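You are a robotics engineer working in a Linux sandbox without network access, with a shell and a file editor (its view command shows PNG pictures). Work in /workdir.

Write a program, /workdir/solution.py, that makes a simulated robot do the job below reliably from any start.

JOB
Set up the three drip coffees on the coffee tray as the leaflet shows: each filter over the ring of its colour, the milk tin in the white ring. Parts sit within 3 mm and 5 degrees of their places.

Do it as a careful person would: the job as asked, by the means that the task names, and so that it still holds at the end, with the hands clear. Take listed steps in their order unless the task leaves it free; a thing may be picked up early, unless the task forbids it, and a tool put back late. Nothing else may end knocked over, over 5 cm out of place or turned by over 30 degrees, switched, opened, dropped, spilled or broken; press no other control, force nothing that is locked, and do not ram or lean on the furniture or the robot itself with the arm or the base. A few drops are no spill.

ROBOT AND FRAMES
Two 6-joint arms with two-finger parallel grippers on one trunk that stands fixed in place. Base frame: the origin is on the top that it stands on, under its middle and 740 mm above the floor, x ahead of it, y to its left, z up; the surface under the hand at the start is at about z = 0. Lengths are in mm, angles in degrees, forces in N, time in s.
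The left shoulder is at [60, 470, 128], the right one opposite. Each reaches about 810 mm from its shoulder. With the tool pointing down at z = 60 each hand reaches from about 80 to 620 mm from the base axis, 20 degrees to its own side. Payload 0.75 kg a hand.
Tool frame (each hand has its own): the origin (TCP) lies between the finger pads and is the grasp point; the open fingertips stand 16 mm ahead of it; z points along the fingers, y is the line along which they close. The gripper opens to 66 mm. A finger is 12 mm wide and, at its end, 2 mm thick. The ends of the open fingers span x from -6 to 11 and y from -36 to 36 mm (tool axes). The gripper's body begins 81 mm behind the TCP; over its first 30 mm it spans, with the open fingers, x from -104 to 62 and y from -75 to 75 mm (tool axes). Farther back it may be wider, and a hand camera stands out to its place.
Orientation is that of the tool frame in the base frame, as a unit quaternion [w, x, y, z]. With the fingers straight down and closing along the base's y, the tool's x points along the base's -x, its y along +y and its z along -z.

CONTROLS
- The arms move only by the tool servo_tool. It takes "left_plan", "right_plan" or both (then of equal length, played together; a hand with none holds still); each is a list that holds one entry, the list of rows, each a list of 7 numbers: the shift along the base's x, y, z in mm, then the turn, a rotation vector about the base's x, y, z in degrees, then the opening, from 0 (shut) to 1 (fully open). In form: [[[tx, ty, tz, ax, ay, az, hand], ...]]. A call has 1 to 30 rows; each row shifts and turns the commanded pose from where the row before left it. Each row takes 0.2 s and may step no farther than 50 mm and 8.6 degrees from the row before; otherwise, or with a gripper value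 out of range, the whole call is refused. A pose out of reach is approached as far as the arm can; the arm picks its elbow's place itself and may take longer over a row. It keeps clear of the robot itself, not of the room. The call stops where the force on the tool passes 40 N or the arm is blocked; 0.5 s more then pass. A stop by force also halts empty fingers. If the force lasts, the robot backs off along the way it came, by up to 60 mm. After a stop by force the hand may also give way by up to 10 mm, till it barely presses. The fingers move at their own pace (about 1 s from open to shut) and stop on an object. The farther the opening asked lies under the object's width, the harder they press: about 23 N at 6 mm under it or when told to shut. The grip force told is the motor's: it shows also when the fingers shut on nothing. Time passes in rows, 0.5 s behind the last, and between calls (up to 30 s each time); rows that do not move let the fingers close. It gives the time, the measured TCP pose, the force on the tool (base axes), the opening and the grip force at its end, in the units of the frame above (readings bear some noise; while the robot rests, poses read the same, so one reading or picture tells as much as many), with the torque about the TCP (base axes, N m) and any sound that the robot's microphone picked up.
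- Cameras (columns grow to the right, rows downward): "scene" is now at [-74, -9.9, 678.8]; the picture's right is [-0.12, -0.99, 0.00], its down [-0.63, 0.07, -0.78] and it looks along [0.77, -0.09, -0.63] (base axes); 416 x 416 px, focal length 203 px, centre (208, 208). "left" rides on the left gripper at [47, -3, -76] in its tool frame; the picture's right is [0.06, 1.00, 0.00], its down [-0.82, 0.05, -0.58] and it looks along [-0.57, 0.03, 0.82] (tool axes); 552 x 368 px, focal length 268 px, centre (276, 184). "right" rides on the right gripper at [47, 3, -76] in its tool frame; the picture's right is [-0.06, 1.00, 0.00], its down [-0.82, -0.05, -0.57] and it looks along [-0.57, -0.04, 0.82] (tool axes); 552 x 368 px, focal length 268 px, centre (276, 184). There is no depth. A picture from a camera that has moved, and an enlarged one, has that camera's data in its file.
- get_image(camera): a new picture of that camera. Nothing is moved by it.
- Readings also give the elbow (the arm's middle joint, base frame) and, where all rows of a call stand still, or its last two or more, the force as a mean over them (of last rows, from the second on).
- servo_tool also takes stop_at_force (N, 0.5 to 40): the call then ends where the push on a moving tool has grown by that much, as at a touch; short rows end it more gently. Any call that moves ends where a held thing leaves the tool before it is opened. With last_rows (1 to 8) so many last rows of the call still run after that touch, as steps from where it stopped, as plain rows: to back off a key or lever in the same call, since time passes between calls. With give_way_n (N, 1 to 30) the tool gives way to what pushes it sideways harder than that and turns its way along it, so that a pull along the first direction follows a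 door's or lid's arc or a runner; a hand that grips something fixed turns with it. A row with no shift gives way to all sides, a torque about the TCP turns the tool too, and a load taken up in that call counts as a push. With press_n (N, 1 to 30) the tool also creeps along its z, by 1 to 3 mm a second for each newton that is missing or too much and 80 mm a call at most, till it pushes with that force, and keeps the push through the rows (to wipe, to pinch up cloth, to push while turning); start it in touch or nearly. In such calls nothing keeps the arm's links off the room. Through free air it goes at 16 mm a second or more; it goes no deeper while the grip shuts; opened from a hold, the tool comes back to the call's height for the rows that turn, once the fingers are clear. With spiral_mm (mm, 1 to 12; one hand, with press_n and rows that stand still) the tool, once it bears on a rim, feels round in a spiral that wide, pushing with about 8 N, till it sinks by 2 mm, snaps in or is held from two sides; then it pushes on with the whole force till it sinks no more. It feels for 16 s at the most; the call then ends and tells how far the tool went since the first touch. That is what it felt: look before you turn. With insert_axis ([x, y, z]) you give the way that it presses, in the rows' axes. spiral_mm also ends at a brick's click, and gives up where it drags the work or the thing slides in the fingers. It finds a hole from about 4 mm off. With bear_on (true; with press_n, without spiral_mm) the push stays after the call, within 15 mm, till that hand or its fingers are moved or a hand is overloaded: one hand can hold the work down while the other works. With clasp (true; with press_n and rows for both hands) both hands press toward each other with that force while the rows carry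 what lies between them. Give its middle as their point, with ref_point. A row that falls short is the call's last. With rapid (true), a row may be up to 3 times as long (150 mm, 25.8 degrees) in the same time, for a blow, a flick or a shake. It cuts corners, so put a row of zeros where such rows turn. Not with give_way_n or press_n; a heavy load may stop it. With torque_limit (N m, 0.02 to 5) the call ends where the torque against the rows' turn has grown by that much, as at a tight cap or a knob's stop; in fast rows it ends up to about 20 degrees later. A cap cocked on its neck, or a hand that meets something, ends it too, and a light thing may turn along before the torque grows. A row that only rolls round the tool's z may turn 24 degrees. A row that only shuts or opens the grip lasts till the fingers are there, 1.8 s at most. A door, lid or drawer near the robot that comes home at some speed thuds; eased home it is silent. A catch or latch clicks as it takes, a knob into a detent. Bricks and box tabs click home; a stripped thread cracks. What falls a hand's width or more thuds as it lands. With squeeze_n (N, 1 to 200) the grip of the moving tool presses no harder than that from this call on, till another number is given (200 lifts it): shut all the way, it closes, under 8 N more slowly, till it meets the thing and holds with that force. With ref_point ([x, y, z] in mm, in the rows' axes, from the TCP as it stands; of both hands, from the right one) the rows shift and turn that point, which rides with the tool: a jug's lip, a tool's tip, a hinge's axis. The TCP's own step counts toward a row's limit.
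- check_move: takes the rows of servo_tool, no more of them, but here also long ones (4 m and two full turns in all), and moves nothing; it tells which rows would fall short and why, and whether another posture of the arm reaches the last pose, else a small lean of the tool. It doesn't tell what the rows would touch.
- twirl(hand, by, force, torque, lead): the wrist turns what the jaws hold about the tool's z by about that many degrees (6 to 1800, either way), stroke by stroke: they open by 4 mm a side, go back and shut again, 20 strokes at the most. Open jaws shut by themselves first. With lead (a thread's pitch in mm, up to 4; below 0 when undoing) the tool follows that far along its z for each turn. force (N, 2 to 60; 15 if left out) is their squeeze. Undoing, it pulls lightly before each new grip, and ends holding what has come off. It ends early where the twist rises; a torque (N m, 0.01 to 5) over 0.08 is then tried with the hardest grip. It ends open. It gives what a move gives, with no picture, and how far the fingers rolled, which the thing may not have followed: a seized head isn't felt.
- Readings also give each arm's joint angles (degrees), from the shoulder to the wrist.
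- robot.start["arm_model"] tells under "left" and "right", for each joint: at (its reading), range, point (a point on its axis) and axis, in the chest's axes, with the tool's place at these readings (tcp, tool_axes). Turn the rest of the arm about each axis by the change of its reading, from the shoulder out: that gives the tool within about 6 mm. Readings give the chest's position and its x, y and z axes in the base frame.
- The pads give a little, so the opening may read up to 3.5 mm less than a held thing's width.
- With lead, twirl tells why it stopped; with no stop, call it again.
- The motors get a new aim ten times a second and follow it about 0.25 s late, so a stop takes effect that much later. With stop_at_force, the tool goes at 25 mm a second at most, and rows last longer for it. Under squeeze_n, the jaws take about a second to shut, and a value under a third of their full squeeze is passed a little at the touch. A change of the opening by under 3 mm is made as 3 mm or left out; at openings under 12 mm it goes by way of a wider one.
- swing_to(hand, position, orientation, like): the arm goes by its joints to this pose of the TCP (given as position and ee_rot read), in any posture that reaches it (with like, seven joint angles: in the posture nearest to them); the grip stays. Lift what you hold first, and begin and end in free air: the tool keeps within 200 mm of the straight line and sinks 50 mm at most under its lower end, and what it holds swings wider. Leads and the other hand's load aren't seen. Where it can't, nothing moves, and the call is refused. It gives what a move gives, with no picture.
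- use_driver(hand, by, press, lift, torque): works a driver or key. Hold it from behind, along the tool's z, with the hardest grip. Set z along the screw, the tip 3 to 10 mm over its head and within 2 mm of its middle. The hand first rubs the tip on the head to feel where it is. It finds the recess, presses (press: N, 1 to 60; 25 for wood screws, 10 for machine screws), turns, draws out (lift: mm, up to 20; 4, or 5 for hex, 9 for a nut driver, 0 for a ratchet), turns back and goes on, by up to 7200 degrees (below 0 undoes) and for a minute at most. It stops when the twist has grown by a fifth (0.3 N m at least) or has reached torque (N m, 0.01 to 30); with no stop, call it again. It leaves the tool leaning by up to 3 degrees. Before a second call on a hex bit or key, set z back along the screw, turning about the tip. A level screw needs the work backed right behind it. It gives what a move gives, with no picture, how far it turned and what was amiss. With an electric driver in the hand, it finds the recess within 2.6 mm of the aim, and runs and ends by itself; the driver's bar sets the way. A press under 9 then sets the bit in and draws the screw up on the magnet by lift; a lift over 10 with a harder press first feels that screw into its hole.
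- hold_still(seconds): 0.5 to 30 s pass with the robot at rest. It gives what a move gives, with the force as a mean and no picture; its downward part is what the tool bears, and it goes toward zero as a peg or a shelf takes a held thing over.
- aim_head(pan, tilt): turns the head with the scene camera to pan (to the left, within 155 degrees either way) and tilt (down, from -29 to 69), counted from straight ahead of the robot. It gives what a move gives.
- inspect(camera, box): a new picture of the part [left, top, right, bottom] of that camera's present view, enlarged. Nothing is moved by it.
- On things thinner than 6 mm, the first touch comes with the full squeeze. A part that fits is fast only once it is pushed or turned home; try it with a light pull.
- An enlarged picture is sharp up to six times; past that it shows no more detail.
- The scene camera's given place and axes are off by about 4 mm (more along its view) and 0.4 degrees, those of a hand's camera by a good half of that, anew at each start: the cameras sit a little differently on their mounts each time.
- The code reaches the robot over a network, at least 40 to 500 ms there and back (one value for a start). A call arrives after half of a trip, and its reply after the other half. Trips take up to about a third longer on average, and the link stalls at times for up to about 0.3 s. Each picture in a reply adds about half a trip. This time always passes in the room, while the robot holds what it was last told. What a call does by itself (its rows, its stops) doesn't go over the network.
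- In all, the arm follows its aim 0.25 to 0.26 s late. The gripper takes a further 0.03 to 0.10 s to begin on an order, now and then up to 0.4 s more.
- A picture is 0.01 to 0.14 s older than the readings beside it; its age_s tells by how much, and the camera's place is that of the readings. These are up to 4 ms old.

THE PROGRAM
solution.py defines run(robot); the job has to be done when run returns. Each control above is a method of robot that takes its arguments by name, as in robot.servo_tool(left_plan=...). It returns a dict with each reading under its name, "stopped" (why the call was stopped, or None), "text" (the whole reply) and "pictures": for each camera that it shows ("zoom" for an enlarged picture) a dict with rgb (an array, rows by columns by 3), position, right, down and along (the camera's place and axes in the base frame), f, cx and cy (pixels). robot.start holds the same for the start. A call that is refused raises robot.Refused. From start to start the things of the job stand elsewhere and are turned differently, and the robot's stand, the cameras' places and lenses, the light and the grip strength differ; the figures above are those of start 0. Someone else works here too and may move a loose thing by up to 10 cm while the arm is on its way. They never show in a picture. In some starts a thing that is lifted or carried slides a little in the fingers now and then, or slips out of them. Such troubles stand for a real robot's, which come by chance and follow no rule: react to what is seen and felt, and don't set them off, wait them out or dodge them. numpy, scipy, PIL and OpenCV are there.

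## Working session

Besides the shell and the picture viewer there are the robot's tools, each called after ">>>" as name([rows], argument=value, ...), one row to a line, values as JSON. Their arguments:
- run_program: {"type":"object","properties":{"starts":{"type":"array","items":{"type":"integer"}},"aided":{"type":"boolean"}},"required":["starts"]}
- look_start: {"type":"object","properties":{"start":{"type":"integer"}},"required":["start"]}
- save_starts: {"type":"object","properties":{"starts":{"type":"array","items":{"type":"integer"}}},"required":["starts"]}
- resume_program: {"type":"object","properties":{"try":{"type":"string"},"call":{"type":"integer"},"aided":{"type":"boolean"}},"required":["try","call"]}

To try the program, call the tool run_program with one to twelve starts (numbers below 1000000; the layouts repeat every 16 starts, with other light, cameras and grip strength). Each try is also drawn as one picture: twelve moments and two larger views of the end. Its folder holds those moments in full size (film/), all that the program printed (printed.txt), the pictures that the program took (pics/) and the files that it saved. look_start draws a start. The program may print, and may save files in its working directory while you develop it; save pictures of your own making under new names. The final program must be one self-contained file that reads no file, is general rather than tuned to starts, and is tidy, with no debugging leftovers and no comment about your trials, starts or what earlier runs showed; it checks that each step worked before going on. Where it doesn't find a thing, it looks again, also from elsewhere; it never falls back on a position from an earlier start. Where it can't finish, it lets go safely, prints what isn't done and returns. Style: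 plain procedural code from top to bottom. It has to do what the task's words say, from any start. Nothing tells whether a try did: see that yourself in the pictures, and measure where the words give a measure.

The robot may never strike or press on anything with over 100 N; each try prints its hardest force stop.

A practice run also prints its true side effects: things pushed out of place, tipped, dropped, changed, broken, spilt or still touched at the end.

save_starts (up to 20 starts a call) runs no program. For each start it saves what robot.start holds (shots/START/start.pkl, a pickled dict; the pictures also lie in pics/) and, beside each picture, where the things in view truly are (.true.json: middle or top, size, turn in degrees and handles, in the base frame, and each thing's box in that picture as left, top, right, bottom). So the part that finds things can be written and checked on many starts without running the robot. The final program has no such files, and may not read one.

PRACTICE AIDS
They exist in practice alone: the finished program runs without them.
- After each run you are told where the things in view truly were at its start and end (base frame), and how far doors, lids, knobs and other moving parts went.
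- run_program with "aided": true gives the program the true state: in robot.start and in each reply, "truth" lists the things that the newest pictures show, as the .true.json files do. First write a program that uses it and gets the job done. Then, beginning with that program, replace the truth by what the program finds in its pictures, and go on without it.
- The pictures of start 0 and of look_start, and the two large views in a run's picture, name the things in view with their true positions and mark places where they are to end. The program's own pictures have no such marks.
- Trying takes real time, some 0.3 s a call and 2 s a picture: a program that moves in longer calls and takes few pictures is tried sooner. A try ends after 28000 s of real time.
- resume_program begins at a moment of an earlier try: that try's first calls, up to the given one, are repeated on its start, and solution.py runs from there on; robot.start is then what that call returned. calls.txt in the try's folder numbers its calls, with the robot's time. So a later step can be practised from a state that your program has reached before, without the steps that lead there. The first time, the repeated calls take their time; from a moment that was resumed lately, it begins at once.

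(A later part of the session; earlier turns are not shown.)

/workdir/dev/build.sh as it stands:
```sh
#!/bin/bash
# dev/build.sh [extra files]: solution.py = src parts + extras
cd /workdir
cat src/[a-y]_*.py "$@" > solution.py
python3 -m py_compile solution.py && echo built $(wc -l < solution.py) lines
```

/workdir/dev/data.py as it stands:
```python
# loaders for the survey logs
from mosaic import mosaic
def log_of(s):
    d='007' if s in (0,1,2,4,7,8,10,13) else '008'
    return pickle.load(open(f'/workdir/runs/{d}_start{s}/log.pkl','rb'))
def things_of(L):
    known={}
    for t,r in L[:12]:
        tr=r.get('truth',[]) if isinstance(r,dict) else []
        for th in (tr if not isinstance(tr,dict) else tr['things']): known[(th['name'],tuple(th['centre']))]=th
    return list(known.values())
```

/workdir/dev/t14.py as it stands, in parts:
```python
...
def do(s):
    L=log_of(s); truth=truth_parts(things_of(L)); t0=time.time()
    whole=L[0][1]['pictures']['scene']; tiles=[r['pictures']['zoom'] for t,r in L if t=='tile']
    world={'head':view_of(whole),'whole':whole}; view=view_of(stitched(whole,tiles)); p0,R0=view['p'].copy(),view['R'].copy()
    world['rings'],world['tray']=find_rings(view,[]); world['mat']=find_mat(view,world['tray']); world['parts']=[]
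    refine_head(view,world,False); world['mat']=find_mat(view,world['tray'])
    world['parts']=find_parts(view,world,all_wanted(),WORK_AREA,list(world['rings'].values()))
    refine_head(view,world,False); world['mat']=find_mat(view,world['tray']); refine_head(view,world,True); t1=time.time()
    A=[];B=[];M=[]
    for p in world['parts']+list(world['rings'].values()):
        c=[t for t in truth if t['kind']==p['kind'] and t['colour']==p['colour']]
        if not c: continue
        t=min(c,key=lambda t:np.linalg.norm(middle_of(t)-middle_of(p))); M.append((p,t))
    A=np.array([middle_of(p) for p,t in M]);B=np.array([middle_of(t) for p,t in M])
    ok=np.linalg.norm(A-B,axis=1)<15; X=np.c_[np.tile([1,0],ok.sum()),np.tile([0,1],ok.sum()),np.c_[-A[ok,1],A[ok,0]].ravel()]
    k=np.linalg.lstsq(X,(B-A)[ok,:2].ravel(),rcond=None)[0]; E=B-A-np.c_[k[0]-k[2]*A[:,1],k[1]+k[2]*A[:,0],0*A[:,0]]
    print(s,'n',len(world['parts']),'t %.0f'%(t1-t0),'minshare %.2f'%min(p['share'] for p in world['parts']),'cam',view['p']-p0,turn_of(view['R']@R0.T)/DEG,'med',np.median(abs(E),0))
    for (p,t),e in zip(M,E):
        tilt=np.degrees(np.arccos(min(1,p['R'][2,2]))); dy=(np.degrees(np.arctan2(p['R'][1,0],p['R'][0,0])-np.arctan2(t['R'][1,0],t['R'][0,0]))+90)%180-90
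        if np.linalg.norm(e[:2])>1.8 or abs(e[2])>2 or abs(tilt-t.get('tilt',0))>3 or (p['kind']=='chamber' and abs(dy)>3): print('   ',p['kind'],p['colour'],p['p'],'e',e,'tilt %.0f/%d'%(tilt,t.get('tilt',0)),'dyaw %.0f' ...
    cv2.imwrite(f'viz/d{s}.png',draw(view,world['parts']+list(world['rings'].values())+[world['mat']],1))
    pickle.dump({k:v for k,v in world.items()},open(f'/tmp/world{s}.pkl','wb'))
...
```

```bash
cd /workdir; export OMP_NUM_THREADS=1; sed -i "s/world={'head':view_of(whole),'whole':whole}/world={'head':view_of(whole),'whole':whole,'lost':[]}/" dev/t14.py; (python3 dev/t14.py "range(0,8)" > /tmp/a.txt 2>&1 &  python3 dev/t14.py "range(8,16)" > /tmp/b.txt 2>&1; wait); cat /tmp/a.txt /tmp/b.txt | cut -c1-170
```

```text
0 n 16 t 11 minshare 0.70 cam [ 2.11  5.81 -4.94] [-0.52  0.19  0.  ] med [0.12 0.12 0.16]
1 n 16 t 9 minshare 0.61 cam [ 0.11 -0.1   0.12] [ 0.01  0.01 -0.  ] med [0.27 0.15 0.04]
2 n 16 t 9 minshare 0.57 cam [ 0.66  3.38 -8.5 ] [-0.3   0.06  0.  ] med [0.21 0.14 0.11]
    chamber teal [ 509.45 -433.28    3.05] e [-1.26  1.44  1.77] tilt 13/13 dyaw 1 0.82
3 n 16 t 10 minshare 0.70 cam [-0.36 -1.38 -5.2 ] [ 0.12 -0.03 -0.  ] med [0.09 0.11 0.13]
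4 n 16 t 10 minshare 0.62 cam [-3.14  0.93  2.8 ] [-0.08 -0.28  0.  ] med [0.14 0.06 0.13]
5 n 16 t 9 minshare 0.54 cam [ 0.78  1.21 -1.46] [-0.11  0.07 -0.  ] med [0.2  0.12 0.04]
6 n 16 t 11 minshare 0.68 cam [-1.12 -0.19 -3.77] [ 0.02 -0.1  -0.  ] med [0.1  0.09 0.09]
7 n 16 t 9 minshare 0.62 cam [1.8  2.93 3.47] [-0.26  0.16  0.  ] med [0.22 0.1  0.1 ]
8 n 16 t 11 minshare 0.68 cam [-2.63 -2.19 -8.24] [ 0.2  -0.24 -0.  ] med [0.14 0.13 0.14]
9 n 16 t 10 minshare 0.72 cam [ 3.83  3.25 -3.67] [-0.29  0.34 -0.  ] med [0.18 0.11 0.11]
10 n 16 t 9 minshare 0.72 cam [-0.53  1.14 -5.93] [-0.1  -0.05  0.  ] med [0.21 0.18 0.13]
11 n 16 t 10 minshare 0.68 cam [ 0.38  1.87 -2.11] [-0.17  0.03 -0.  ] med [0.27 0.2  0.04]
12 n 16 t 11 minshare 0.70 cam [ 0.2   1.24 -1.74] [-0.11  0.02  0.  ] med [0.09 0.07 0.07]
13 n 16 t 10 minshare 0.66 cam [ 3.36 -0.21 -1.26] [ 0.02  0.3  -0.  ] med [0.31 0.22 0.13]
    plate gold [670.37 -35.51   4.85] e [-1.67  0.03  2.04] tilt 17/18 dyaw -21 0.88
14 n 16 t 10 minshare 0.71 cam [ 1.5  -1.33 -4.95] [ 0.12  0.13 -0.  ] med [0.53 0.32 0.13]
15 n 16 t 9 minshare 0.65 cam [-2.28 -1.11  0.92] [ 0.1 -0.2 -0. ] med [0.23 0.11 0.11]
```

```bash
cd /workdir; export OMP_NUM_THREADS=1; (python3 dev/t17.py "range(0,8)" > /tmp/a.txt 2>&1 &  python3 dev/t17.py "range(8,16)" > /tmp/b.txt 2>&1; wait); cat /tmp/a.txt /tmp/b.txt | cut -c1-420
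```

```text
0 t12 20 **(654,-60)di>(376,-361) R44/0/-12 c24 | **(680,241)di>(501,340) L40/0/-24 c15 | **(589,332)liT>(483,-11) L24/12/0 c16 | **(483,-11)liT>(520,-163) R24/0/0 c10 | chR>r L40/60/-19 c12
1 t34 21 **(397,41)chR>(374,56) L8/48/-22 c13 | **(592,137)liT>(482,-117) L44/24/0 c19 | **(482,-117)liT>(608,-321) R8/0/0 c4 | **(664,-35)liR>(482,-117) R68/0/-24 c52 | **(482,-117)liR>(428,-429) R8/0/-24 c6 | ti>w L44/-24/0 c11 | di>g L36/-36/0 c15
2 t17 19 **(497,238)liT>(477,-18) L24/0/0 c17 | **(477,-18)liT>(549,-368) R19/24/-24 c11 | **(662,-20)liR>(549,-170) R68/0/24 c52
3 t13 20 **(499,234)liT>(480,-22) L28/-48/0 c15 | **(480,-22)liT>(374,-390) R19/0/0 c8 | **(647,19)liR>(480,-22) L48/-12/-12 c32 | **(480,-22)liR>(607,-353) R19/0/0 c5
4 t19 20 **(392,92)chR>(477,-66) L36/72/-14 c19 | **(477,-66)chR>(567,-397) R14/0/0 c5 | **(497,190)liT>(477,-66) L36/0/0 c14 | **(477,-66)liT>(567,-235) R14/0/0 c6 | di>g L40/0/0 c17 | liR>r L48/0/0 c13
5 t10 18 **(325,267)liT>(482,-18) L28/-36/0 c16 | **(482,-18)liT>(573,-223) R19/0/0 c10
6 t11 18 **(495,240)liT>(475,-17) L32/0/-36 c17 | **(475,-17)liT>(584,-186) R19/0/0 c8 | plT>t R40/36/0 c12 | liR>r L56/0/0 c21
7 t14 20 **(367,184)chR>(488,-16) L32/0/-11 c13 | **(488,-16)chR>(434,-366) R24/0/0 c6 | **(557,329)liT>(488,-16) L28/-24/-12 c16 | **(488,-16)liT>(596,-204) R24/0/0 c9 | di>g L36/0/0 c14
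8 t17 19 **(490,235)liT>(471,-21) L24/0/0 c13 | **(471,-21)liT>(527,-371) R19/0/0 c8 | **(651,-24)liR>(580,-208) R48/0/24 c22
9 t14 19 **(682,-78)di>(543,-219) R60/0/24 c44 | **(531,256)liT>(486,-14) L28/12/0 c18 | **(486,-14)liT>(488,-166) R19/0/-24 c13 | liR>r L60/0/0 c26
10 t21 20 **(395,90)chR>(480,-67) L40/-84/10 c20 | **(480,-67)chR>(481,-219) R14/0/0 c5 | **(500,189)liT>(480,-67) L36/0/0 c15 | **(480,-67)liT>(554,-417) R14/0/12 c6 | di>t R48/12/0 c28 | liR>r L52/0/0 c15
11 t14 17 **(662,-19)plG>(524,-174) R56/12/60 c47 | chR>r L40/-96/5 c14 | di>r L40/-12/0 c16 | liT>t L56/-24/0 c21
12 t17 18 **(655,38)liR>(486,-16) L48/0/-12 c26 | **(486,-16)liR>(595,-221) R32/12/0 c8 | plT>t R48/0/0 c11 | chR>r L40/-72/14 c11 | liT>t L52/0/0 c19
13 t30 21 **(670,-35)plG>(592,-254) R68/-12/24 c55 | **(400,92)chR>(484,-67) L40/-84/9 c20 | **(484,-67)chR>(556,-416) R14/0/0 c4 | **(418,201)liT>(484,-67) L36/-36/0 c22 | **(484,-67)liT>(448,-254) R14/0/36 c12 | liR>r L56/0/0 c20
14 t21 22 **(405,132)chR>(476,324) L0/60/-18 c14 | **(674,-90)di>(554,-378) R60/0/-24 c42 | **(512,228)liT>(488,-28) L28/12/0 c16 | **(488,-28)liT>(522,-180) R19/0/0 c9 | **(656,39)liR>(488,-28) L48/0/0 c24 | **(488,-28)liR>(592,-289) R19/0/0 c7
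15 t10 16 liT>t L52/24/0 c17 | liR>r L56/0/0 c22
```

```bash
cd /workdir; dev/build.sh dev/x_log.py
```

```text
built 2207 lines
```

>>> run_program(starts=[100,101,102,103,104,105,106,107,108,109,110,111], aided=true)

```text
start 100: the program ran to its end; ended at 979 s after 564 calls; force stops 0; side effects: none; picture: runs/020_start100/film.png
truly, at the start (base frame, mm): coffee tray middle [482.0, -70.0, 21.0], turned 90.0 degrees; small drip glass middle [403.0, -458.0, 48.0], turned 119.0 degrees; red drip plate middle [502.0, -327.0, 17.0], turned 90.0 degrees; red filter chamber middle [397.0, 89.0, 39.0], turned 180.0 degrees; coffee press disc middle [486.0, -236.0, 24.0], turned -82.0 degrees; red filter lid middle [658.0, 106.0, 23.0], turned -149.0 degrees; small drip glass middle [361.0, -358.0, 48.0], turned 120.0 degrees; gold drip plate middle [502.0, 89.0, 17.0], turned 90.0 degrees; gold filter chamber middle [397.0, -229.0, 39.0], turned 180.0 degrees; coffee press disc middle [607.0, -327.0, 24.0], turned 90.0 degrees; small drip glass middle [346.0, 192.0, 48.0], turned 60.0 degrees; teal drip plate middle [667.0, -202.0, 15.0], turned -26.0 degrees; teal filter chamber middle [518.0, -483.0, 36.0], turned -115.0 degrees; coffee press disc middle [672.0, 222.0, 22.0], turned 165.0 degrees; teal filter lid middle [502.0, 187.0, 23.0], turned 90.0 degrees; small milk tin middle [371.0, 305.0, 34.0], turned -22.0 degrees
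truly, at the end (base frame, mm): coffee tray middle [482.0, -70.0, 21.0], turned 90.0 degrees; red drip plate middle [429.0, -122.0, 105.0], turned 115.0 degrees; red filter chamber middle [430.0, -122.0, 135.0], turned -90.0 degrees; red filter lid middle [431.0, -122.0, 175.0], turned -176.0 degrees; small drip glass middle [430.0, -122.0, 62.0], turned 143.0 degrees; gold drip plate middle [431.0, -19.0, 105.0], turned 80.0 degrees; gold filter chamber middle [431.0, -19.0, 135.0], turned -91.0 degrees; gold filter lid middle [431.0, -19.0, 175.0], turned 45.0 degrees; small drip glass middle [430.0, -19.0, 62.0], turned 50.0 degrees; teal drip plate middle [534.0, -123.0, 105.0], turned -12.0 degrees; teal filter chamber middle [534.0, -123.0, 135.0], turned -90.0 degrees; teal filter lid middle [535.0, -123.0, 175.0], turned 52.0 degrees; orange t-shirt middle [313.0, 458.0, 32.0], its own corners (two of the hem, then the upper outer ends) [[317.0, 379.0, 1.0], [309.0, 451.0, 1.0], [411.0, 507.0, 1.0], [236.0, 403.0, 1.0]], the middle of its top edge [336.0, 542.0, 5.0], 20% lying open
The three coffees and the tin are set up.

start 101: the program ran to its end; ended at 916 s after 487 calls; force stops 0; side effects: none; picture: runs/020_start101/film.png
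truly, at the start (base frame, mm): coffee tray middle [482.0, -20.0, 21.0], turned 90.0 degrees; small drip glass middle [371.0, -386.0, 48.0], turned 62.0 degrees; red drip plate middle [502.0, -277.0, 17.0], turned 90.0 degrees; red filter chamber middle [397.0, 139.0, 39.0], turned 180.0 degrees; coffee press disc middle [502.0, -179.0, 24.0], turned 90.0 degrees; red filter lid middle [655.0, 161.0, 23.0], turned 114.0 degrees; small drip glass middle [371.0, -280.0, 48.0], turned 4.0 degrees; gold drip plate middle [502.0, 139.0, 17.0], turned 90.0 degrees; gold filter chamber middle [397.0, -179.0, 39.0], turned 180.0 degrees; coffee press disc middle [624.0, -311.0, 24.0], turned 175.0 degrees; gold filter lid middle [647.0, -417.0, 23.0], turned 73.0 degrees; small drip glass middle [566.0, 358.0, 48.0], turned -13.0 degrees; teal drip plate middle [649.0, -184.0, 17.0], turned 102.0 degrees; teal filter chamber middle [506.0, -405.0, 39.0], turned 134.0 degrees; coffee press disc middle [633.0, 266.0, 24.0], turned -179.0 degrees; teal filter lid middle [323.0, 267.0, 19.0], turned 16.0 degrees
truly, at the end (base frame, mm): coffee tray middle [482.0, -20.0, 21.0], turned 90.0 degrees; small drip glass middle [534.0, -73.0, 62.0], turned 87.0 degrees; red drip plate middle [431.0, -73.0, 105.0], turned 115.0 degrees; red filter chamber middle [430.0, -74.0, 135.0], turned 90.0 degrees; red filter lid middle [430.0, -73.0, 175.0], turned 89.0 degrees; small drip glass middle [430.0, -72.0, 62.0], turned 19.0 degrees; gold drip plate middle [431.0, 31.0, 105.0], turned 65.0 degrees; gold filter chamber middle [430.0, 32.0, 135.0], turned -89.0 degrees; gold filter lid middle [430.0, 32.0, 175.0], turned 122.0 degrees; small drip glass middle [430.0, 31.0,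 62.0], turned -50.0 degrees; teal drip plate middle [534.0, -72.0, 105.0], turned 117.0 degrees; teal filter chamber middle [533.0, -73.0, 135.0], turned 90.0 degrees; teal filter lid middle [534.0, -72.0, 175.0], turned 33.0 degrees; orange t-shirt middle [313.0, 508.0, 32.0], its own corners (two of the hem, then the upper outer ends) [[317.0, 429.0, 1.0], [309.0, 501.0, 1.0], [411.0, 557.0, 1.0], [236.0, 453.0, 1.0]], the middle of its top edge [336.0, 592.0, 5.0], 20% lying open
The three coffees and the tin are set up.

start 102: the program ran to its end; ended at 889 s after 542 calls; force stops 0; side effects: none; picture: runs/020_start102/film.png
truly, at the start (base frame, mm): coffee tray middle [482.0, -20.0, 21.0], turned 90.0 degrees; small drip glass middle [357.0, -402.0, 48.0], turned -60.0 degrees; red drip plate middle [502.0, -277.0, 17.0], turned 90.0 degrees; red filter chamber middle [388.0, 192.0, 39.0], turned -113.0 degrees; coffee press disc middle [502.0, -179.0, 24.0], turned 90.0 degrees; red filter lid middle [681.0, 73.0, 19.0], turned -167.0 degrees; small drip glass middle [372.0, -310.0, 48.0], turned 129.0 degrees; gold drip plate middle [502.0, 139.0, 17.0], turned 90.0 degrees; gold filter chamber middle [384.0, -219.0, 39.0], turned 7.0 degrees; coffee press disc middle [587.0, -275.0, 24.0], turned 157.0 degrees; gold filter lid middle [634.0, -376.0, 23.0], turned -135.0 degrees; small drip glass middle [607.0, 236.0, 48.0], turned -155.0 degrees; teal drip plate middle [649.0, -107.0, 17.0], turned -159.0 degrees; teal filter chamber middle [520.0, -403.0, 39.0], turned 69.0 degrees; coffee press disc middle [618.0, 334.0, 24.0], turned -36.0 degrees; teal filter lid middle [502.0, 237.0, 23.0], turned 90.0 degrees
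truly, at the end (base frame, mm): coffee tray middle [482.0, -20.0, 21.0], turned 90.0 degrees; red drip plate middle [429.0, -72.0, 105.0], turned 113.0 degrees; red filter chamber middle [430.0, -73.0, 135.0], turned -91.0 degrees; red filter lid middle [430.0, -72.0, 175.0], turned 170.0 degrees; small drip glass middle [430.0, -72.0, 62.0], turned 149.0 degrees; gold drip plate middle [430.0, 31.0, 105.0], turned 77.0 degrees; gold filter chamber middle [430.0, 32.0, 135.0], turned 90.0 degrees; gold filter lid middle [430.0, 32.0, 175.0], turned -92.0 degrees; small drip glass middle [431.0, 31.0, 62.0], turned 178.0 degrees; teal drip plate middle [534.0, -73.0, 105.0], turned 174.0 degrees; teal filter chamber middle [534.0, -72.0, 135.0], turned 91.0 degrees; teal filter lid middle [533.0, -73.0, 175.0], turned 65.0 degrees; orange t-shirt middle [313.0, 508.0, 32.0], its own corners (two of the hem, then the upper outer ends) [[317.0, 429.0, 1.0], [309.0, 501.0, 1.0], [411.0, 557.0, 1.0], [236.0, 453.0, 1.0]], the middle of its top edge [336.0, 592.0, 5.0], 20% lying open
The disc: it isn't where it was.
The three coffees and the tin are set up.

start 103: the program ran to its end; ended at 793 s after 507 calls; force stops 0; side effects: none; picture: runs/020_start103/film.png
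truly, at the start (base frame, mm): coffee tray middle [482.0, -20.0, 21.0], turned 90.0 degrees; small drip glass middle [365.0, -443.0, 44.0], turned -145.0 degrees; red drip plate middle [502.0, -277.0, 17.0], turned 90.0 degrees; red filter chamber middle [361.0, 181.0, 39.0], turned -73.0 degrees; coffee press disc middle [502.0, -179.0, 24.0], turned 90.0 degrees; red filter lid middle [638.0, 159.0, 23.0], turned 34.0 degrees; small drip glass middle [376.0, -279.0, 48.0], turned 177.0 degrees; gold drip plate middle [502.0, 139.0, 17.0], turned 90.0 degrees; gold filter chamber middle [382.0, -178.0, 39.0], turned -82.0 degrees; coffee press disc middle [592.0, -290.0, 24.0], turned -81.0 degrees; gold filter lid middle [618.0, -446.0, 15.0], turned -123.0 degrees; small drip glass middle [470.0, 240.0, 48.0], turned -75.0 degrees; teal drip plate middle [660.0, -137.0, 17.0], turned 149.0 degrees; teal filter chamber middle [506.0, -413.0, 39.0], turned -24.0 degrees; coffee press disc middle [684.0, 291.0, 20.0], turned -36.0 degrees; teal filter lid middle [551.0, 326.0, 23.0], turned 90.0 degrees
truly, at the end (base frame, mm): coffee tray middle [482.0, -20.0, 21.0], turned 90.0 degrees; small drip glass middle [534.0, -72.0, 62.0], turned -111.0 degrees; red drip plate middle [430.0, -71.0, 105.0], turned 113.0 degrees; red filter chamber middle [430.0, -71.0, 135.0], turned -92.0 degrees; red filter lid middle [430.0, -72.0, 175.0], turned 6.0 degrees; small drip glass middle [430.0, -72.0, 62.0], turned -167.0 degrees; gold drip plate middle [429.0, 31.0, 105.0], turned 76.0 degrees; gold filter chamber middle [430.0, 31.0, 135.0], turned -91.0 degrees; gold filter lid middle [431.0, 32.0, 175.0], turned -72.0 degrees; small drip glass middle [430.0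, 33.0, 62.0], turned -96.0 degrees; teal drip plate middle [534.0, -72.0, 105.0], turned 149.0 degrees; teal filter chamber middle [533.0, -72.0, 135.0], turned 90.0 degrees; teal filter lid middle [534.0, -72.0, 175.0], turned 63.0 degrees; orange t-shirt middle [313.0, 508.0, 32.0], its own corners (two of the hem, then the upper outer ends) [[317.0, 429.0, 1.0], [309.0, 501.0, 1.0], [411.0, 557.0, 1.0], [236.0, 453.0, 1.0]], the middle of its top edge [336.0, 592.0, 5.0], 20% lying open
The three coffees and the tin are set up.

start 104: the program ran to its end; ended at 1070 s after 563 calls; force stops 0; side effects: none; picture: runs/020_start104/film.png
truly, at the start (base frame, mm): coffee tray middle [482.0, -20.0, 21.0], turned 90.0 degrees; small drip glass middle [380.0, -436.0, 45.0], turned -63.0 degrees; red drip plate middle [502.0, -277.0, 17.0], turned 90.0 degrees; red filter chamber middle [397.0, 139.0, 39.0], turned 180.0 degrees; coffee press disc middle [536.0, -166.0, 24.0], turned 173.0 degrees; red filter lid middle [661.0, -23.0, 23.0], turned 41.0 degrees; small drip glass middle [401.0, -321.0, 48.0], turned -81.0 degrees; gold drip plate middle [502.0, 139.0, 17.0], turned 90.0 degrees; gold filter chamber middle [397.0, -179.0, 39.0], turned 180.0 degrees; coffee press disc middle [607.0, -277.0, 24.0], turned 90.0 degrees; gold filter lid middle [617.0, -415.0, 23.0], turned 132.0 degrees; small drip glass middle [549.0, 373.0, 48.0], turned -161.0 degrees; teal drip plate middle [671.0, -159.0, 14.0], turned -152.0 degrees; teal filter chamber middle [492.0, -450.0, 31.0], turned -93.0 degrees; coffee press disc middle [655.0, 300.0, 24.0], turned 138.0 degrees; teal filter lid middle [502.0, 237.0, 23.0], turned 90.0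 degrees
truly, at the end (base frame, mm): coffee tray middle [482.0, -20.0, 21.0], turned 90.0 degrees; small drip glass middle [534.0, -72.0, 62.0], turned -32.0 degrees; red drip plate middle [429.0, -73.0, 105.0], turned 112.0 degrees; red filter chamber middle [430.0, -73.0, 135.0], turned 90.0 degrees; coffee press disc middle [535.0, -72.0, 142.0], turned -180.0 degrees; red filter lid middle [431.0, -72.0, 175.0], turned 22.0 degrees; small drip glass middle [430.0, -73.0, 62.0], turned -56.0 degrees; gold drip plate middle [431.0, 32.0, 105.0], turned 65.0 degrees; gold filter chamber middle [430.0, 32.0, 135.0], turned -90.0 degrees; gold filter lid middle [431.0, 32.0, 175.0], turned -180.0 degrees; small drip glass middle [430.0, 32.0, 62.0], turned 161.0 degrees; teal drip plate middle [534.0, -72.0, 105.0], turned -141.0 degrees; teal filter chamber middle [534.0, -72.0, 135.0], turned -92.0 degrees; coffee press disc middle [431.0, 32.0, 142.0], turned 104.0 degrees; teal filter lid middle [534.0, -72.0, 175.0], turned 64.0 degrees; small milk tin middle [534.0, 31.0, 48.0], turned -139.0 degrees
The disc: it slipped out.
The three coffees and the tin are set up.

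start 105: the program ran to its end; ended at 925 s after 536 calls; force stops 0; side effects: none; picture: runs/020_start105/film.png
truly, at the start (base frame, mm): coffee tray middle [482.0, -20.0, 21.0], turned 90.0 degrees; small drip glass middle [368.0, -454.0, 40.0], turned 47.0 degrees; red drip plate middle [482.0, -293.0, 17.0], turned 9.0 degrees; red filter chamber middle [400.0, 201.0, 39.0], turned 49.0 degrees; coffee press disc middle [680.0, -86.0, 20.0], turned 65.0 degrees; red filter lid middle [672.0, 66.0, 20.0], turned 70.0 degrees; small drip glass middle [387.0, -336.0, 48.0], turned 0.0 degrees; gold drip plate middle [502.0, 139.0, 17.0], turned 90.0 degrees; gold filter chamber middle [397.0, -179.0, 39.0], turned 180.0 degrees; coffee press disc middle [607.0, -277.0, 24.0], turned 90.0 degrees; small drip glass middle [558.0, 365.0, 48.0], turned -20.0 degrees; teal drip plate middle [607.0, -179.0, 17.0], turned 90.0 degrees; teal filter chamber middle [485.0, -416.0, 39.0], turned -169.0 degrees; coffee press disc middle [607.0, 237.0, 24.0], turned 90.0 degrees; teal filter lid middle [529.0, 250.0, 23.0], turned 148.0 degrees; small milk tin middle [362.0, 302.0, 34.0], turned 140.0 degrees
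truly, at the end (base frame, mm): coffee tray middle [482.0, -20.0, 21.0], turned 90.0 degrees; red drip plate middle [431.0, -73.0, 105.0], turned 34.0 degrees; red filter chamber middle [430.0, -73.0, 135.0], turned 90.0 degrees; red filter lid middle [430.0, -72.0, 175.0], turned 46.0 degrees; small drip glass middle [430.0, -72.0, 62.0], turned 19.0 degrees; gold drip plate middle [431.0, 33.0, 105.0], turned 77.0 degrees; gold filter chamber middle [430.0, 32.0, 135.0], turned -90.0 degrees; gold filter lid middle [430.0, 31.0, 175.0], turned 133.0 degrees; small drip glass middle [430.0, 32.0, 62.0], turned -59.0 degrees; teal drip plate middle [534.0, -71.0, 105.0], turned 101.0 degrees; teal filter chamber middle [534.0, -72.0, 135.0], turned -90.0 degrees; teal filter lid middle [534.0, -73.0, 175.0], turned 149.0 degrees; orange t-shirt middle [313.0, 508.0, 32.0], its own corners (two of the hem, then the upper outer ends) [[317.0, 429.0, 1.0], [309.0, 501.0, 1.0], [411.0, 557.0, 1.0], [236.0, 453.0, 1.0]], the middle of its top edge [336.0, 592.0, 5.0], 20% lying open
The glass: the fingers didn't close on it.
The three coffees and the tin are set up.

start 106: the program ran to its end; ended at 939 s after 543 calls; force stops 0; side effects: none; picture: runs/020_start106/film.png
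truly, at the start (base frame, mm): coffee tray middle [482.0, -70.0, 21.0], turned 90.0 degrees; small drip glass middle [397.0, -425.0, 48.0], turned 90.0 degrees; red drip plate middle [512.0, -334.0, 17.0], turned 105.0 degrees; red filter chamber middle [397.0, 89.0, 39.0], turned 180.0 degrees; coffee press disc middle [673.0, -154.0, 22.0], turned 115.0 degrees; red filter lid middle [653.0, 45.0, 23.0], turned 4.0 degrees; small drip glass middle [397.0, -327.0, 48.0], turned 90.0 degrees; gold drip plate middle [502.0, 89.0, 17.0], turned 90.0 degrees; gold filter chamber middle [396.0, -254.0, 39.0], turned 175.0 degrees; coffee press disc middle [626.0, -390.0, 24.0], turned 61.0 degrees; gold filter lid middle [591.0, -499.0, 15.0], turned 49.0 degrees; small drip glass middle [317.0, 259.0, 44.0], turned 48.0 degrees; teal drip plate middle [628.0, -293.0, 17.0], turned 170.0 degrees; teal filter chamber middle [480.0, -468.0, 39.0], turned 105.0 degrees; coffee press disc middle [417.0, 204.0, 24.0], turned -4.0 degrees; teal filter lid middle [502.0, 187.0, 23.0], turned 90.0 degrees
truly, at the end (base frame, mm): coffee tray middle [482.0, -70.0, 21.0], turned 90.0 degrees; red drip plate middle [430.0, -122.0, 105.0], turned 131.0 degrees; red filter chamber middle [429.0, -122.0, 135.0], turned -90.0 degrees; red filter lid middle [429.0, -122.0, 175.0], turned -18.0 degrees; small drip glass middle [429.0, -122.0, 62.0], turned 99.0 degrees; gold drip plate middle [430.0, -18.0, 105.0], turned 78.0 degrees; gold filter chamber middle [431.0, -18.0, 135.0], turned -90.0 degrees; gold filter lid middle [431.0, -19.0, 175.0], turned 102.0 degrees; small drip glass middle [430.0, -18.0, 62.0], turned 35.0 degrees; teal drip plate middle [534.0, -123.0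, 105.0], turned -171.0 degrees; teal filter chamber middle [533.0, -123.0, 135.0], turned 89.0 degrees; teal filter lid middle [534.0, -124.0, 175.0], turned 74.0 degrees; orange t-shirt middle [313.0, 458.0, 32.0], its own corners (two of the hem, then the upper outer ends) [[317.0, 379.0, 1.0], [309.0, 451.0, 1.0], [411.0, 507.0, 1.0], [236.0, 403.0, 1.0]], the middle of its top edge [336.0, 542.0, 5.0], 20% lying open
The three coffees and the tin are set up.

start 107: the program ran to its end; ended at 755 s after 362 calls; force stops 0; side effects: none; picture: runs/020_start107/film.png
truly, at the start (base frame, mm): coffee tray middle [490.0, -24.0, 21.0], turned 90.0 degrees; small drip glass middle [384.0, -413.0, 48.0], turned 6.0 degrees; red drip plate middle [529.0, -289.0, 17.0], turned -77.0 degrees; red filter chamber middle [406.0, 135.0, 39.0], turned 180.0 degrees; coffee press disc middle [485.0, 138.0, 24.0], turned 88.0 degrees; red filter lid middle [608.0, 150.0, 23.0], turned -76.0 degrees; small drip glass middle [403.0, -281.0, 48.0], turned 90.0 degrees; gold drip plate middle [663.0, -21.0, 17.0], turned -149.0 degrees; gold filter chamber middle [404.0, -183.0, 39.0], turned 180.0 degrees; coffee press disc middle [613.0, -282.0, 24.0], turned 90.0 degrees; gold filter lid middle [612.0, -380.0, 23.0], turned 90.0 degrees; small drip glass middle [364.0, 242.0, 48.0], turned -52.0 degrees; teal drip plate middle [614.0, -184.0, 17.0], turned 90.0 degrees; teal filter chamber middle [517.0, -412.0, 39.0], turned 171.0 degrees; coffee press disc middle [559.0, 369.0, 24.0], turned 165.0 degrees; teal filter lid middle [597.0, 257.0, 23.0], turned -154.0 degrees
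truly, at the end (base frame, mm): coffee tray middle [490.0, -24.0, 21.0], turned 90.0 degrees; small drip glass middle [541.0, -76.0, 62.0], turned 35.0 degrees; red drip plate middle [529.0, -289.0, 17.0], turned -77.0 degrees; red filter chamber middle [406.0, 135.0, 39.0], turned 180.0 degrees; coffee press disc middle [507.0, -193.0, 24.0], turned 135.0 degrees; red filter lid middle [608.0, 150.0, 23.0], turned -76.0 degrees; small drip glass middle [437.0, -75.0, 62.0], turned 106.0 degrees; gold drip plate middle [492.0, 240.0, 17.0], turned -65.0 degrees; gold filter chamber middle [404.0, -183.0, 39.0], turned 180.0 degrees; coffee press disc middle [613.0, -282.0, 24.0], turned 90.0 degrees; gold filter lid middle [612.0, -380.0, 23.0], turned 90.0 degrees; small drip glass middle [438.0, 29.0, 62.0], turned -60.0 degrees; teal drip plate middle [614.0, -184.0, 17.0], turned 90.0 degrees; teal filter chamber middle [517.0, -412.0, 39.0], turned 171.0 degrees; coffee press disc middle [559.0, 369.0, 24.0], turned 165.0 degrees; teal filter lid middle [451.0, -354.0, 23.0], turned 160.0 degrees
The gold plate: it slipped out.
The tin: it slipped out.
The red chamber: things have moved.
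The tin: it isn't where it was.
The tin: it isn't where it was.
The tin: it isn't where it was.
Not done: there is no tin at the white ring; there is no plate at the teal ring; there is no plate at the gold ring; there is no plate at the red ring; there is no chamber at the teal ring; there is no chamber at the gold ring; there is no chamber at the red ring; there is no disc at the teal ring; there is no disc at the gold ring; there is no disc at the red ring; there is no lid at the teal ring; there is no lid at the gold ring; there is no lid at the red ring.

start 108: the program ran to its end; ended at 984 s after 532 calls; force stops 0; side effects: none; picture: runs/020_start108/film.png
truly, at the start (base frame, mm): coffee tray middle [482.0, -20.0, 21.0], turned 90.0 degrees; small drip glass middle [360.0, -408.0, 48.0], turned -169.0 degrees; red drip plate middle [502.0, -277.0, 17.0], turned 90.0 degrees; red filter chamber middle [390.0, 150.0, 39.0], turned 16.0 degrees; coffee press disc middle [523.0, -196.0, 24.0], turned -100.0 degrees; red filter lid middle [651.0, 34.0, 23.0], turned 22.0 degrees; small drip glass middle [397.0, -277.0, 48.0], turned 90.0 degrees; gold drip plate middle [502.0, 139.0, 17.0], turned 90.0 degrees; gold filter chamber middle [397.0, -179.0, 39.0], turned 180.0 degrees; coffee press disc middle [601.0, -312.0, 24.0], turned -114.0 degrees; gold filter lid middle [625.0, -408.0, 23.0], turned -39.0 degrees; small drip glass middle [313.0, 360.0, 44.0], turned 93.0 degrees; teal drip plate middle [674.0, -186.0, 14.0], turned -119.0 degrees; teal filter chamber middle [527.0, -409.0, 39.0], turned -104.0 degrees; coffee press disc middle [590.0, 252.0, 24.0], turned -169.0 degrees; teal filter lid middle [674.0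, 228.0, 20.0], turned -76.0 degrees
truly, at the end (base frame, mm): coffee tray middle [482.0, -20.0, 21.0], turned 90.0 degrees; small drip glass middle [534.0, -72.0, 62.0], turned -139.0 degrees; red drip plate middle [430.0, -74.0, 105.0], turned 112.0 degrees; red filter chamber middle [430.0, -74.0, 135.0], turned 91.0 degrees; red filter lid middle [431.0, -74.0, 175.0], turned 3.0 degrees; small drip glass middle [430.0, -73.0, 62.0], turned 107.0 degrees; gold drip plate middle [429.0, 34.0, 105.0], turned 74.0 degrees; gold filter chamber middle [430.0, 33.0, 135.0], turned -89.0 degrees; gold filter lid middle [430.0, 32.0, 175.0], turned 7.0 degrees; small drip glass middle [430.0, 32.0, 62.0], turned 66.0 degrees; teal drip plate middle [535.0, -74.0, 105.0], turned -105.0 degrees; teal filter chamber middle [535.0, -74.0, 135.0], turned -90.0 degrees; teal filter lid middle [535.0, -72.0, 175.0], turned -103.0 degrees; orange t-shirt middle [313.0, 508.0, 32.0], its own corners (two of the hem, then the upper outer ends) [[317.0, 429.0, 1.0], [309.0, 501.0, 1.0], [411.0, 557.0, 1.0], [236.0, 453.0, 1.0]], the middle of its top edge [336.0, 592.0, 5.0], 20% lying open; coffee leaflet middle [196.0, -134.0, 133.0], turned 87.0 degrees
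The gold plate: it slipped out.
The three coffees and the tin are set up.

start 109: the program ran to its end; ended at 940 s after 594 calls; force stops 0; side effects: none; picture: runs/020_start109/film.png
truly, at the start (base frame, mm): coffee tray middle [482.0, -70.0, 21.0], turned 90.0 degrees; small drip glass middle [390.0, -495.0, 44.0], turned 121.0 degrees; red drip plate middle [502.0, -327.0, 17.0], turned 90.0 degrees; red filter chamber middle [397.0, 89.0, 39.0], turned 180.0 degrees; coffee press disc middle [502.0, -229.0, 24.0], turned 90.0 degrees; red filter lid middle [672.0, 108.0, 20.0], turned 158.0 degrees; small drip glass middle [412.0, -371.0, 48.0], turned 163.0 degrees; gold drip plate middle [668.0, -38.0, 15.0], turned -159.0 degrees; gold filter chamber middle [371.0, -247.0, 39.0], turned 26.0 degrees; coffee press disc middle [609.0, -352.0, 24.0], turned -178.0 degrees; gold filter lid middle [647.0, -442.0, 23.0], turned 26.0 degrees; small drip glass middle [606.0, 282.0, 48.0], turned 122.0 degrees; teal drip plate middle [671.0, -205.0, 14.0], turned -174.0 degrees; teal filter chamber middle [491.0, -481.0, 37.0], turned 172.0 degrees; coffee press disc middle [558.0, 178.0, 24.0], turned -38.0 degrees; teal filter lid middle [415.0, 198.0, 23.0], turned -179.0 degrees
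truly, at the end (base frame, mm): coffee tray middle [482.0, -70.0, 21.0], turned 90.0 degrees; red drip plate middle [430.0, -122.0, 105.0], turned 116.0 degrees; red filter chamber middle [430.0, -121.0, 135.0], turned -90.0 degrees; red filter lid middle [431.0, -122.0, 175.0], turned 131.0 degrees; small drip glass middle [430.0, -123.0, 62.0], turned -170.0 degrees; gold drip plate middle [430.0, -19.0, 105.0], turned -119.0 degrees; gold filter chamber middle [431.0, -19.0, 135.0], turned 90.0 degrees; gold filter lid middle [430.0, -19.0, 175.0], turned 75.0 degrees; small drip glass middle [431.0, -17.0, 62.0], turned 93.0 degrees; teal drip plate middle [533.0, -122.0, 105.0], turned -161.0 degrees; teal filter chamber middle [534.0, -122.0, 135.0], turned -90.0 degrees; teal filter lid middle [535.0, -122.0, 175.0], turned 64.0 degrees; orange t-shirt middle [313.0, 458.0, 32.0], its own corners (two of the hem, then the upper outer ends) [[317.0, 379.0, 1.0], [309.0, 451.0, 1.0], [411.0, 507.0, 1.0], [236.0, 403.0, 1.0]], the middle of its top edge [336.0, 542.0, 5.0], 20% lying open
The teal lid: things have moved.
The glass: it isn't where it was.
The three coffees and the tin are set up.

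start 110: the program ran to its end; ended at 923 s after 568 calls; force stops 0; side effects: none; picture: runs/020_start110/film.png
truly, at the start (base frame, mm): coffee tray middle [487.0, -26.0, 21.0], turned 89.0 degrees; small drip glass middle [357.0, -396.0, 48.0], turned -137.0 degrees; red drip plate middle [503.0, -284.0, 17.0], turned 89.0 degrees; red filter chamber middle [405.0, 134.0, 39.0], turned 179.0 degrees; coffee press disc middle [677.0, -88.0, 22.0], turned -30.0 degrees; red filter lid middle [655.0, 41.0, 23.0], turned 22.0 degrees; small drip glass middle [408.0, -281.0, 48.0], turned 15.0 degrees; gold drip plate middle [510.0, 132.0, 17.0], turned 89.0 degrees; gold filter chamber middle [400.0, -184.0, 39.0], turned 179.0 degrees; coffee press disc middle [644.0, -333.0, 24.0], turned -139.0 degrees; gold filter lid middle [633.0, -427.0, 23.0], turned 44.0 degrees; small drip glass middle [372.0, 244.0, 48.0], turned -173.0 degrees; teal drip plate middle [610.0, -187.0, 17.0], turned 89.0 degrees; teal filter chamber middle [512.0, -450.0, 31.0], turned -45.0 degrees; coffee press disc middle [609.0, 307.0, 24.0], turned 172.0 degrees; teal filter lid middle [511.0, 230.0, 23.0], turned 89.0 degrees
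truly, at the end (base frame, mm): coffee tray middle [487.0, -26.0, 21.0], turned 89.0 degrees; small drip glass middle [435.0, -77.0, 62.0], turned -106.0 degrees; red drip plate middle [435.0, -78.0, 105.0], turned 112.0 degrees; red filter chamber middle [435.0, -77.0, 135.0], turned 88.0 degrees; red filter lid middle [434.0, -78.0, 175.0], turned 23.0 degrees; small drip glass middle [539.0, -79.0, 62.0], turned 26.0 degrees; gold drip plate middle [436.0, 26.0, 105.0], turned 76.0 degrees; gold filter chamber middle [437.0, 26.0, 135.0], turned -90.0 degrees; gold filter lid middle [438.0, 27.0, 175.0], turned 96.0 degrees; small drip glass middle [436.0, 26.0, 62.0], turned 173.0 degrees; teal drip plate middle [540.0, -79.0, 105.0], turned 101.0 degrees; teal filter chamber middle [539.0, -79.0, 135.0], turned -91.0 degrees; teal filter lid middle [539.0, -79.0, 175.0], turned 49.0 degrees; orange t-shirt middle [313.0, 508.0, 32.0], its own corners (two of the hem, then the upper outer ends) [[317.0, 429.0, 1.0], [309.0, 501.0, 1.0], [411.0, 557.0, 1.0], [236.0, 453.0, 1.0]], the middle of its top edge [336.0, 592.0, 5.0], 20% lying open
The teal lid: it isn't where it was.
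The three coffees and the tin are set up.

start 111: the program ran to its end; ended at 432 s after 206 calls; force stops 0; side effects: none; picture: runs/020_start111/film.png
truly, at the start (base frame, mm): coffee tray middle [481.0, -18.0, 21.0], turned 90.0 degrees; small drip glass middle [377.0, -395.0, 48.0], turned 125.0 degrees; red drip plate middle [501.0, -275.0, 17.0], turned 90.0 degrees; red filter chamber middle [396.0, 141.0, 39.0], turned 180.0 degrees; coffee press disc middle [501.0, -177.0, 24.0], turned 90.0 degrees; red filter lid middle [672.0, 63.0, 20.0], turned -162.0 degrees; small drip glass middle [396.0, -275.0, 48.0], turned 90.0 degrees; gold drip plate middle [501.0, 141.0, 17.0], turned 90.0 degrees; gold filter chamber middle [396.0, -177.0, 39.0], turned 180.0 degrees; coffee press disc middle [606.0, -275.0, 24.0], turned 90.0 degrees; gold filter lid middle [621.0, -355.0, 23.0], turned 147.0 degrees; small drip glass middle [437.0, 237.0, 48.0], turned -126.0 degrees; teal drip plate middle [606.0, -177.0, 17.0], turned 90.0 degrees; teal filter chamber middle [500.0, -373.0, 39.0], turned 180.0 degrees; coffee press disc middle [644.0, 234.0, 24.0], turned 87.0 degrees; teal filter lid middle [587.0, 361.0, 23.0], turned -114.0 degrees
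truly, at the end (base frame, mm): coffee tray middle [481.0, -18.0, 21.0], turned 90.0 degrees; small drip glass middle [532.0, -71.0, 62.0], turned 152.0 degrees; red drip plate middle [501.0, -275.0, 17.0], turned 90.0 degrees; red filter chamber middle [535.0, 262.0, 39.0], turned 121.0 degrees; coffee press disc middle [501.0, -177.0, 24.0], turned 90.0 degrees; red filter lid middle [624.0, 138.0, 23.0], turned -147.0 degrees; small drip glass middle [428.0, -70.0, 62.0], turned 107.0 degrees; gold drip plate middle [501.0, 141.0, 17.0], turned 90.0 degrees; gold filter chamber middle [396.0, -177.0, 39.0], turned 180.0 degrees; coffee press disc middle [606.0, -275.0, 24.0], turned 90.0 degrees; gold filter lid middle [621.0, -355.0, 23.0], turned 147.0 degrees; small drip glass middle [430.0, 35.0, 62.0], turned -150.0 degrees; teal drip plate middle [606.0, -177.0, 17.0], turned 90.0 degrees; teal filter chamber middle [500.0, -373.0, 39.0], turned 180.0 degrees; coffee press disc middle [644.0, 234.0, 24.0], turned 87.0 degrees; teal filter lid middle [587.0, 361.0, 23.0], turned -114.0 degrees
The tin: it slipped out.
Not done: there is no tin at the white ring; there is no plate at the teal ring; there is no plate at the gold ring; there is no plate at the red ring; there is no chamber at the teal ring; there is no chamber at the gold ring; there is no chamber at the red ring; there is no disc at the teal ring; there is no disc at the gold ring; there is no disc at the red ring; there is no lid at the teal ring; there is no lid at the gold ring; there is no lid at the red ring.
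```

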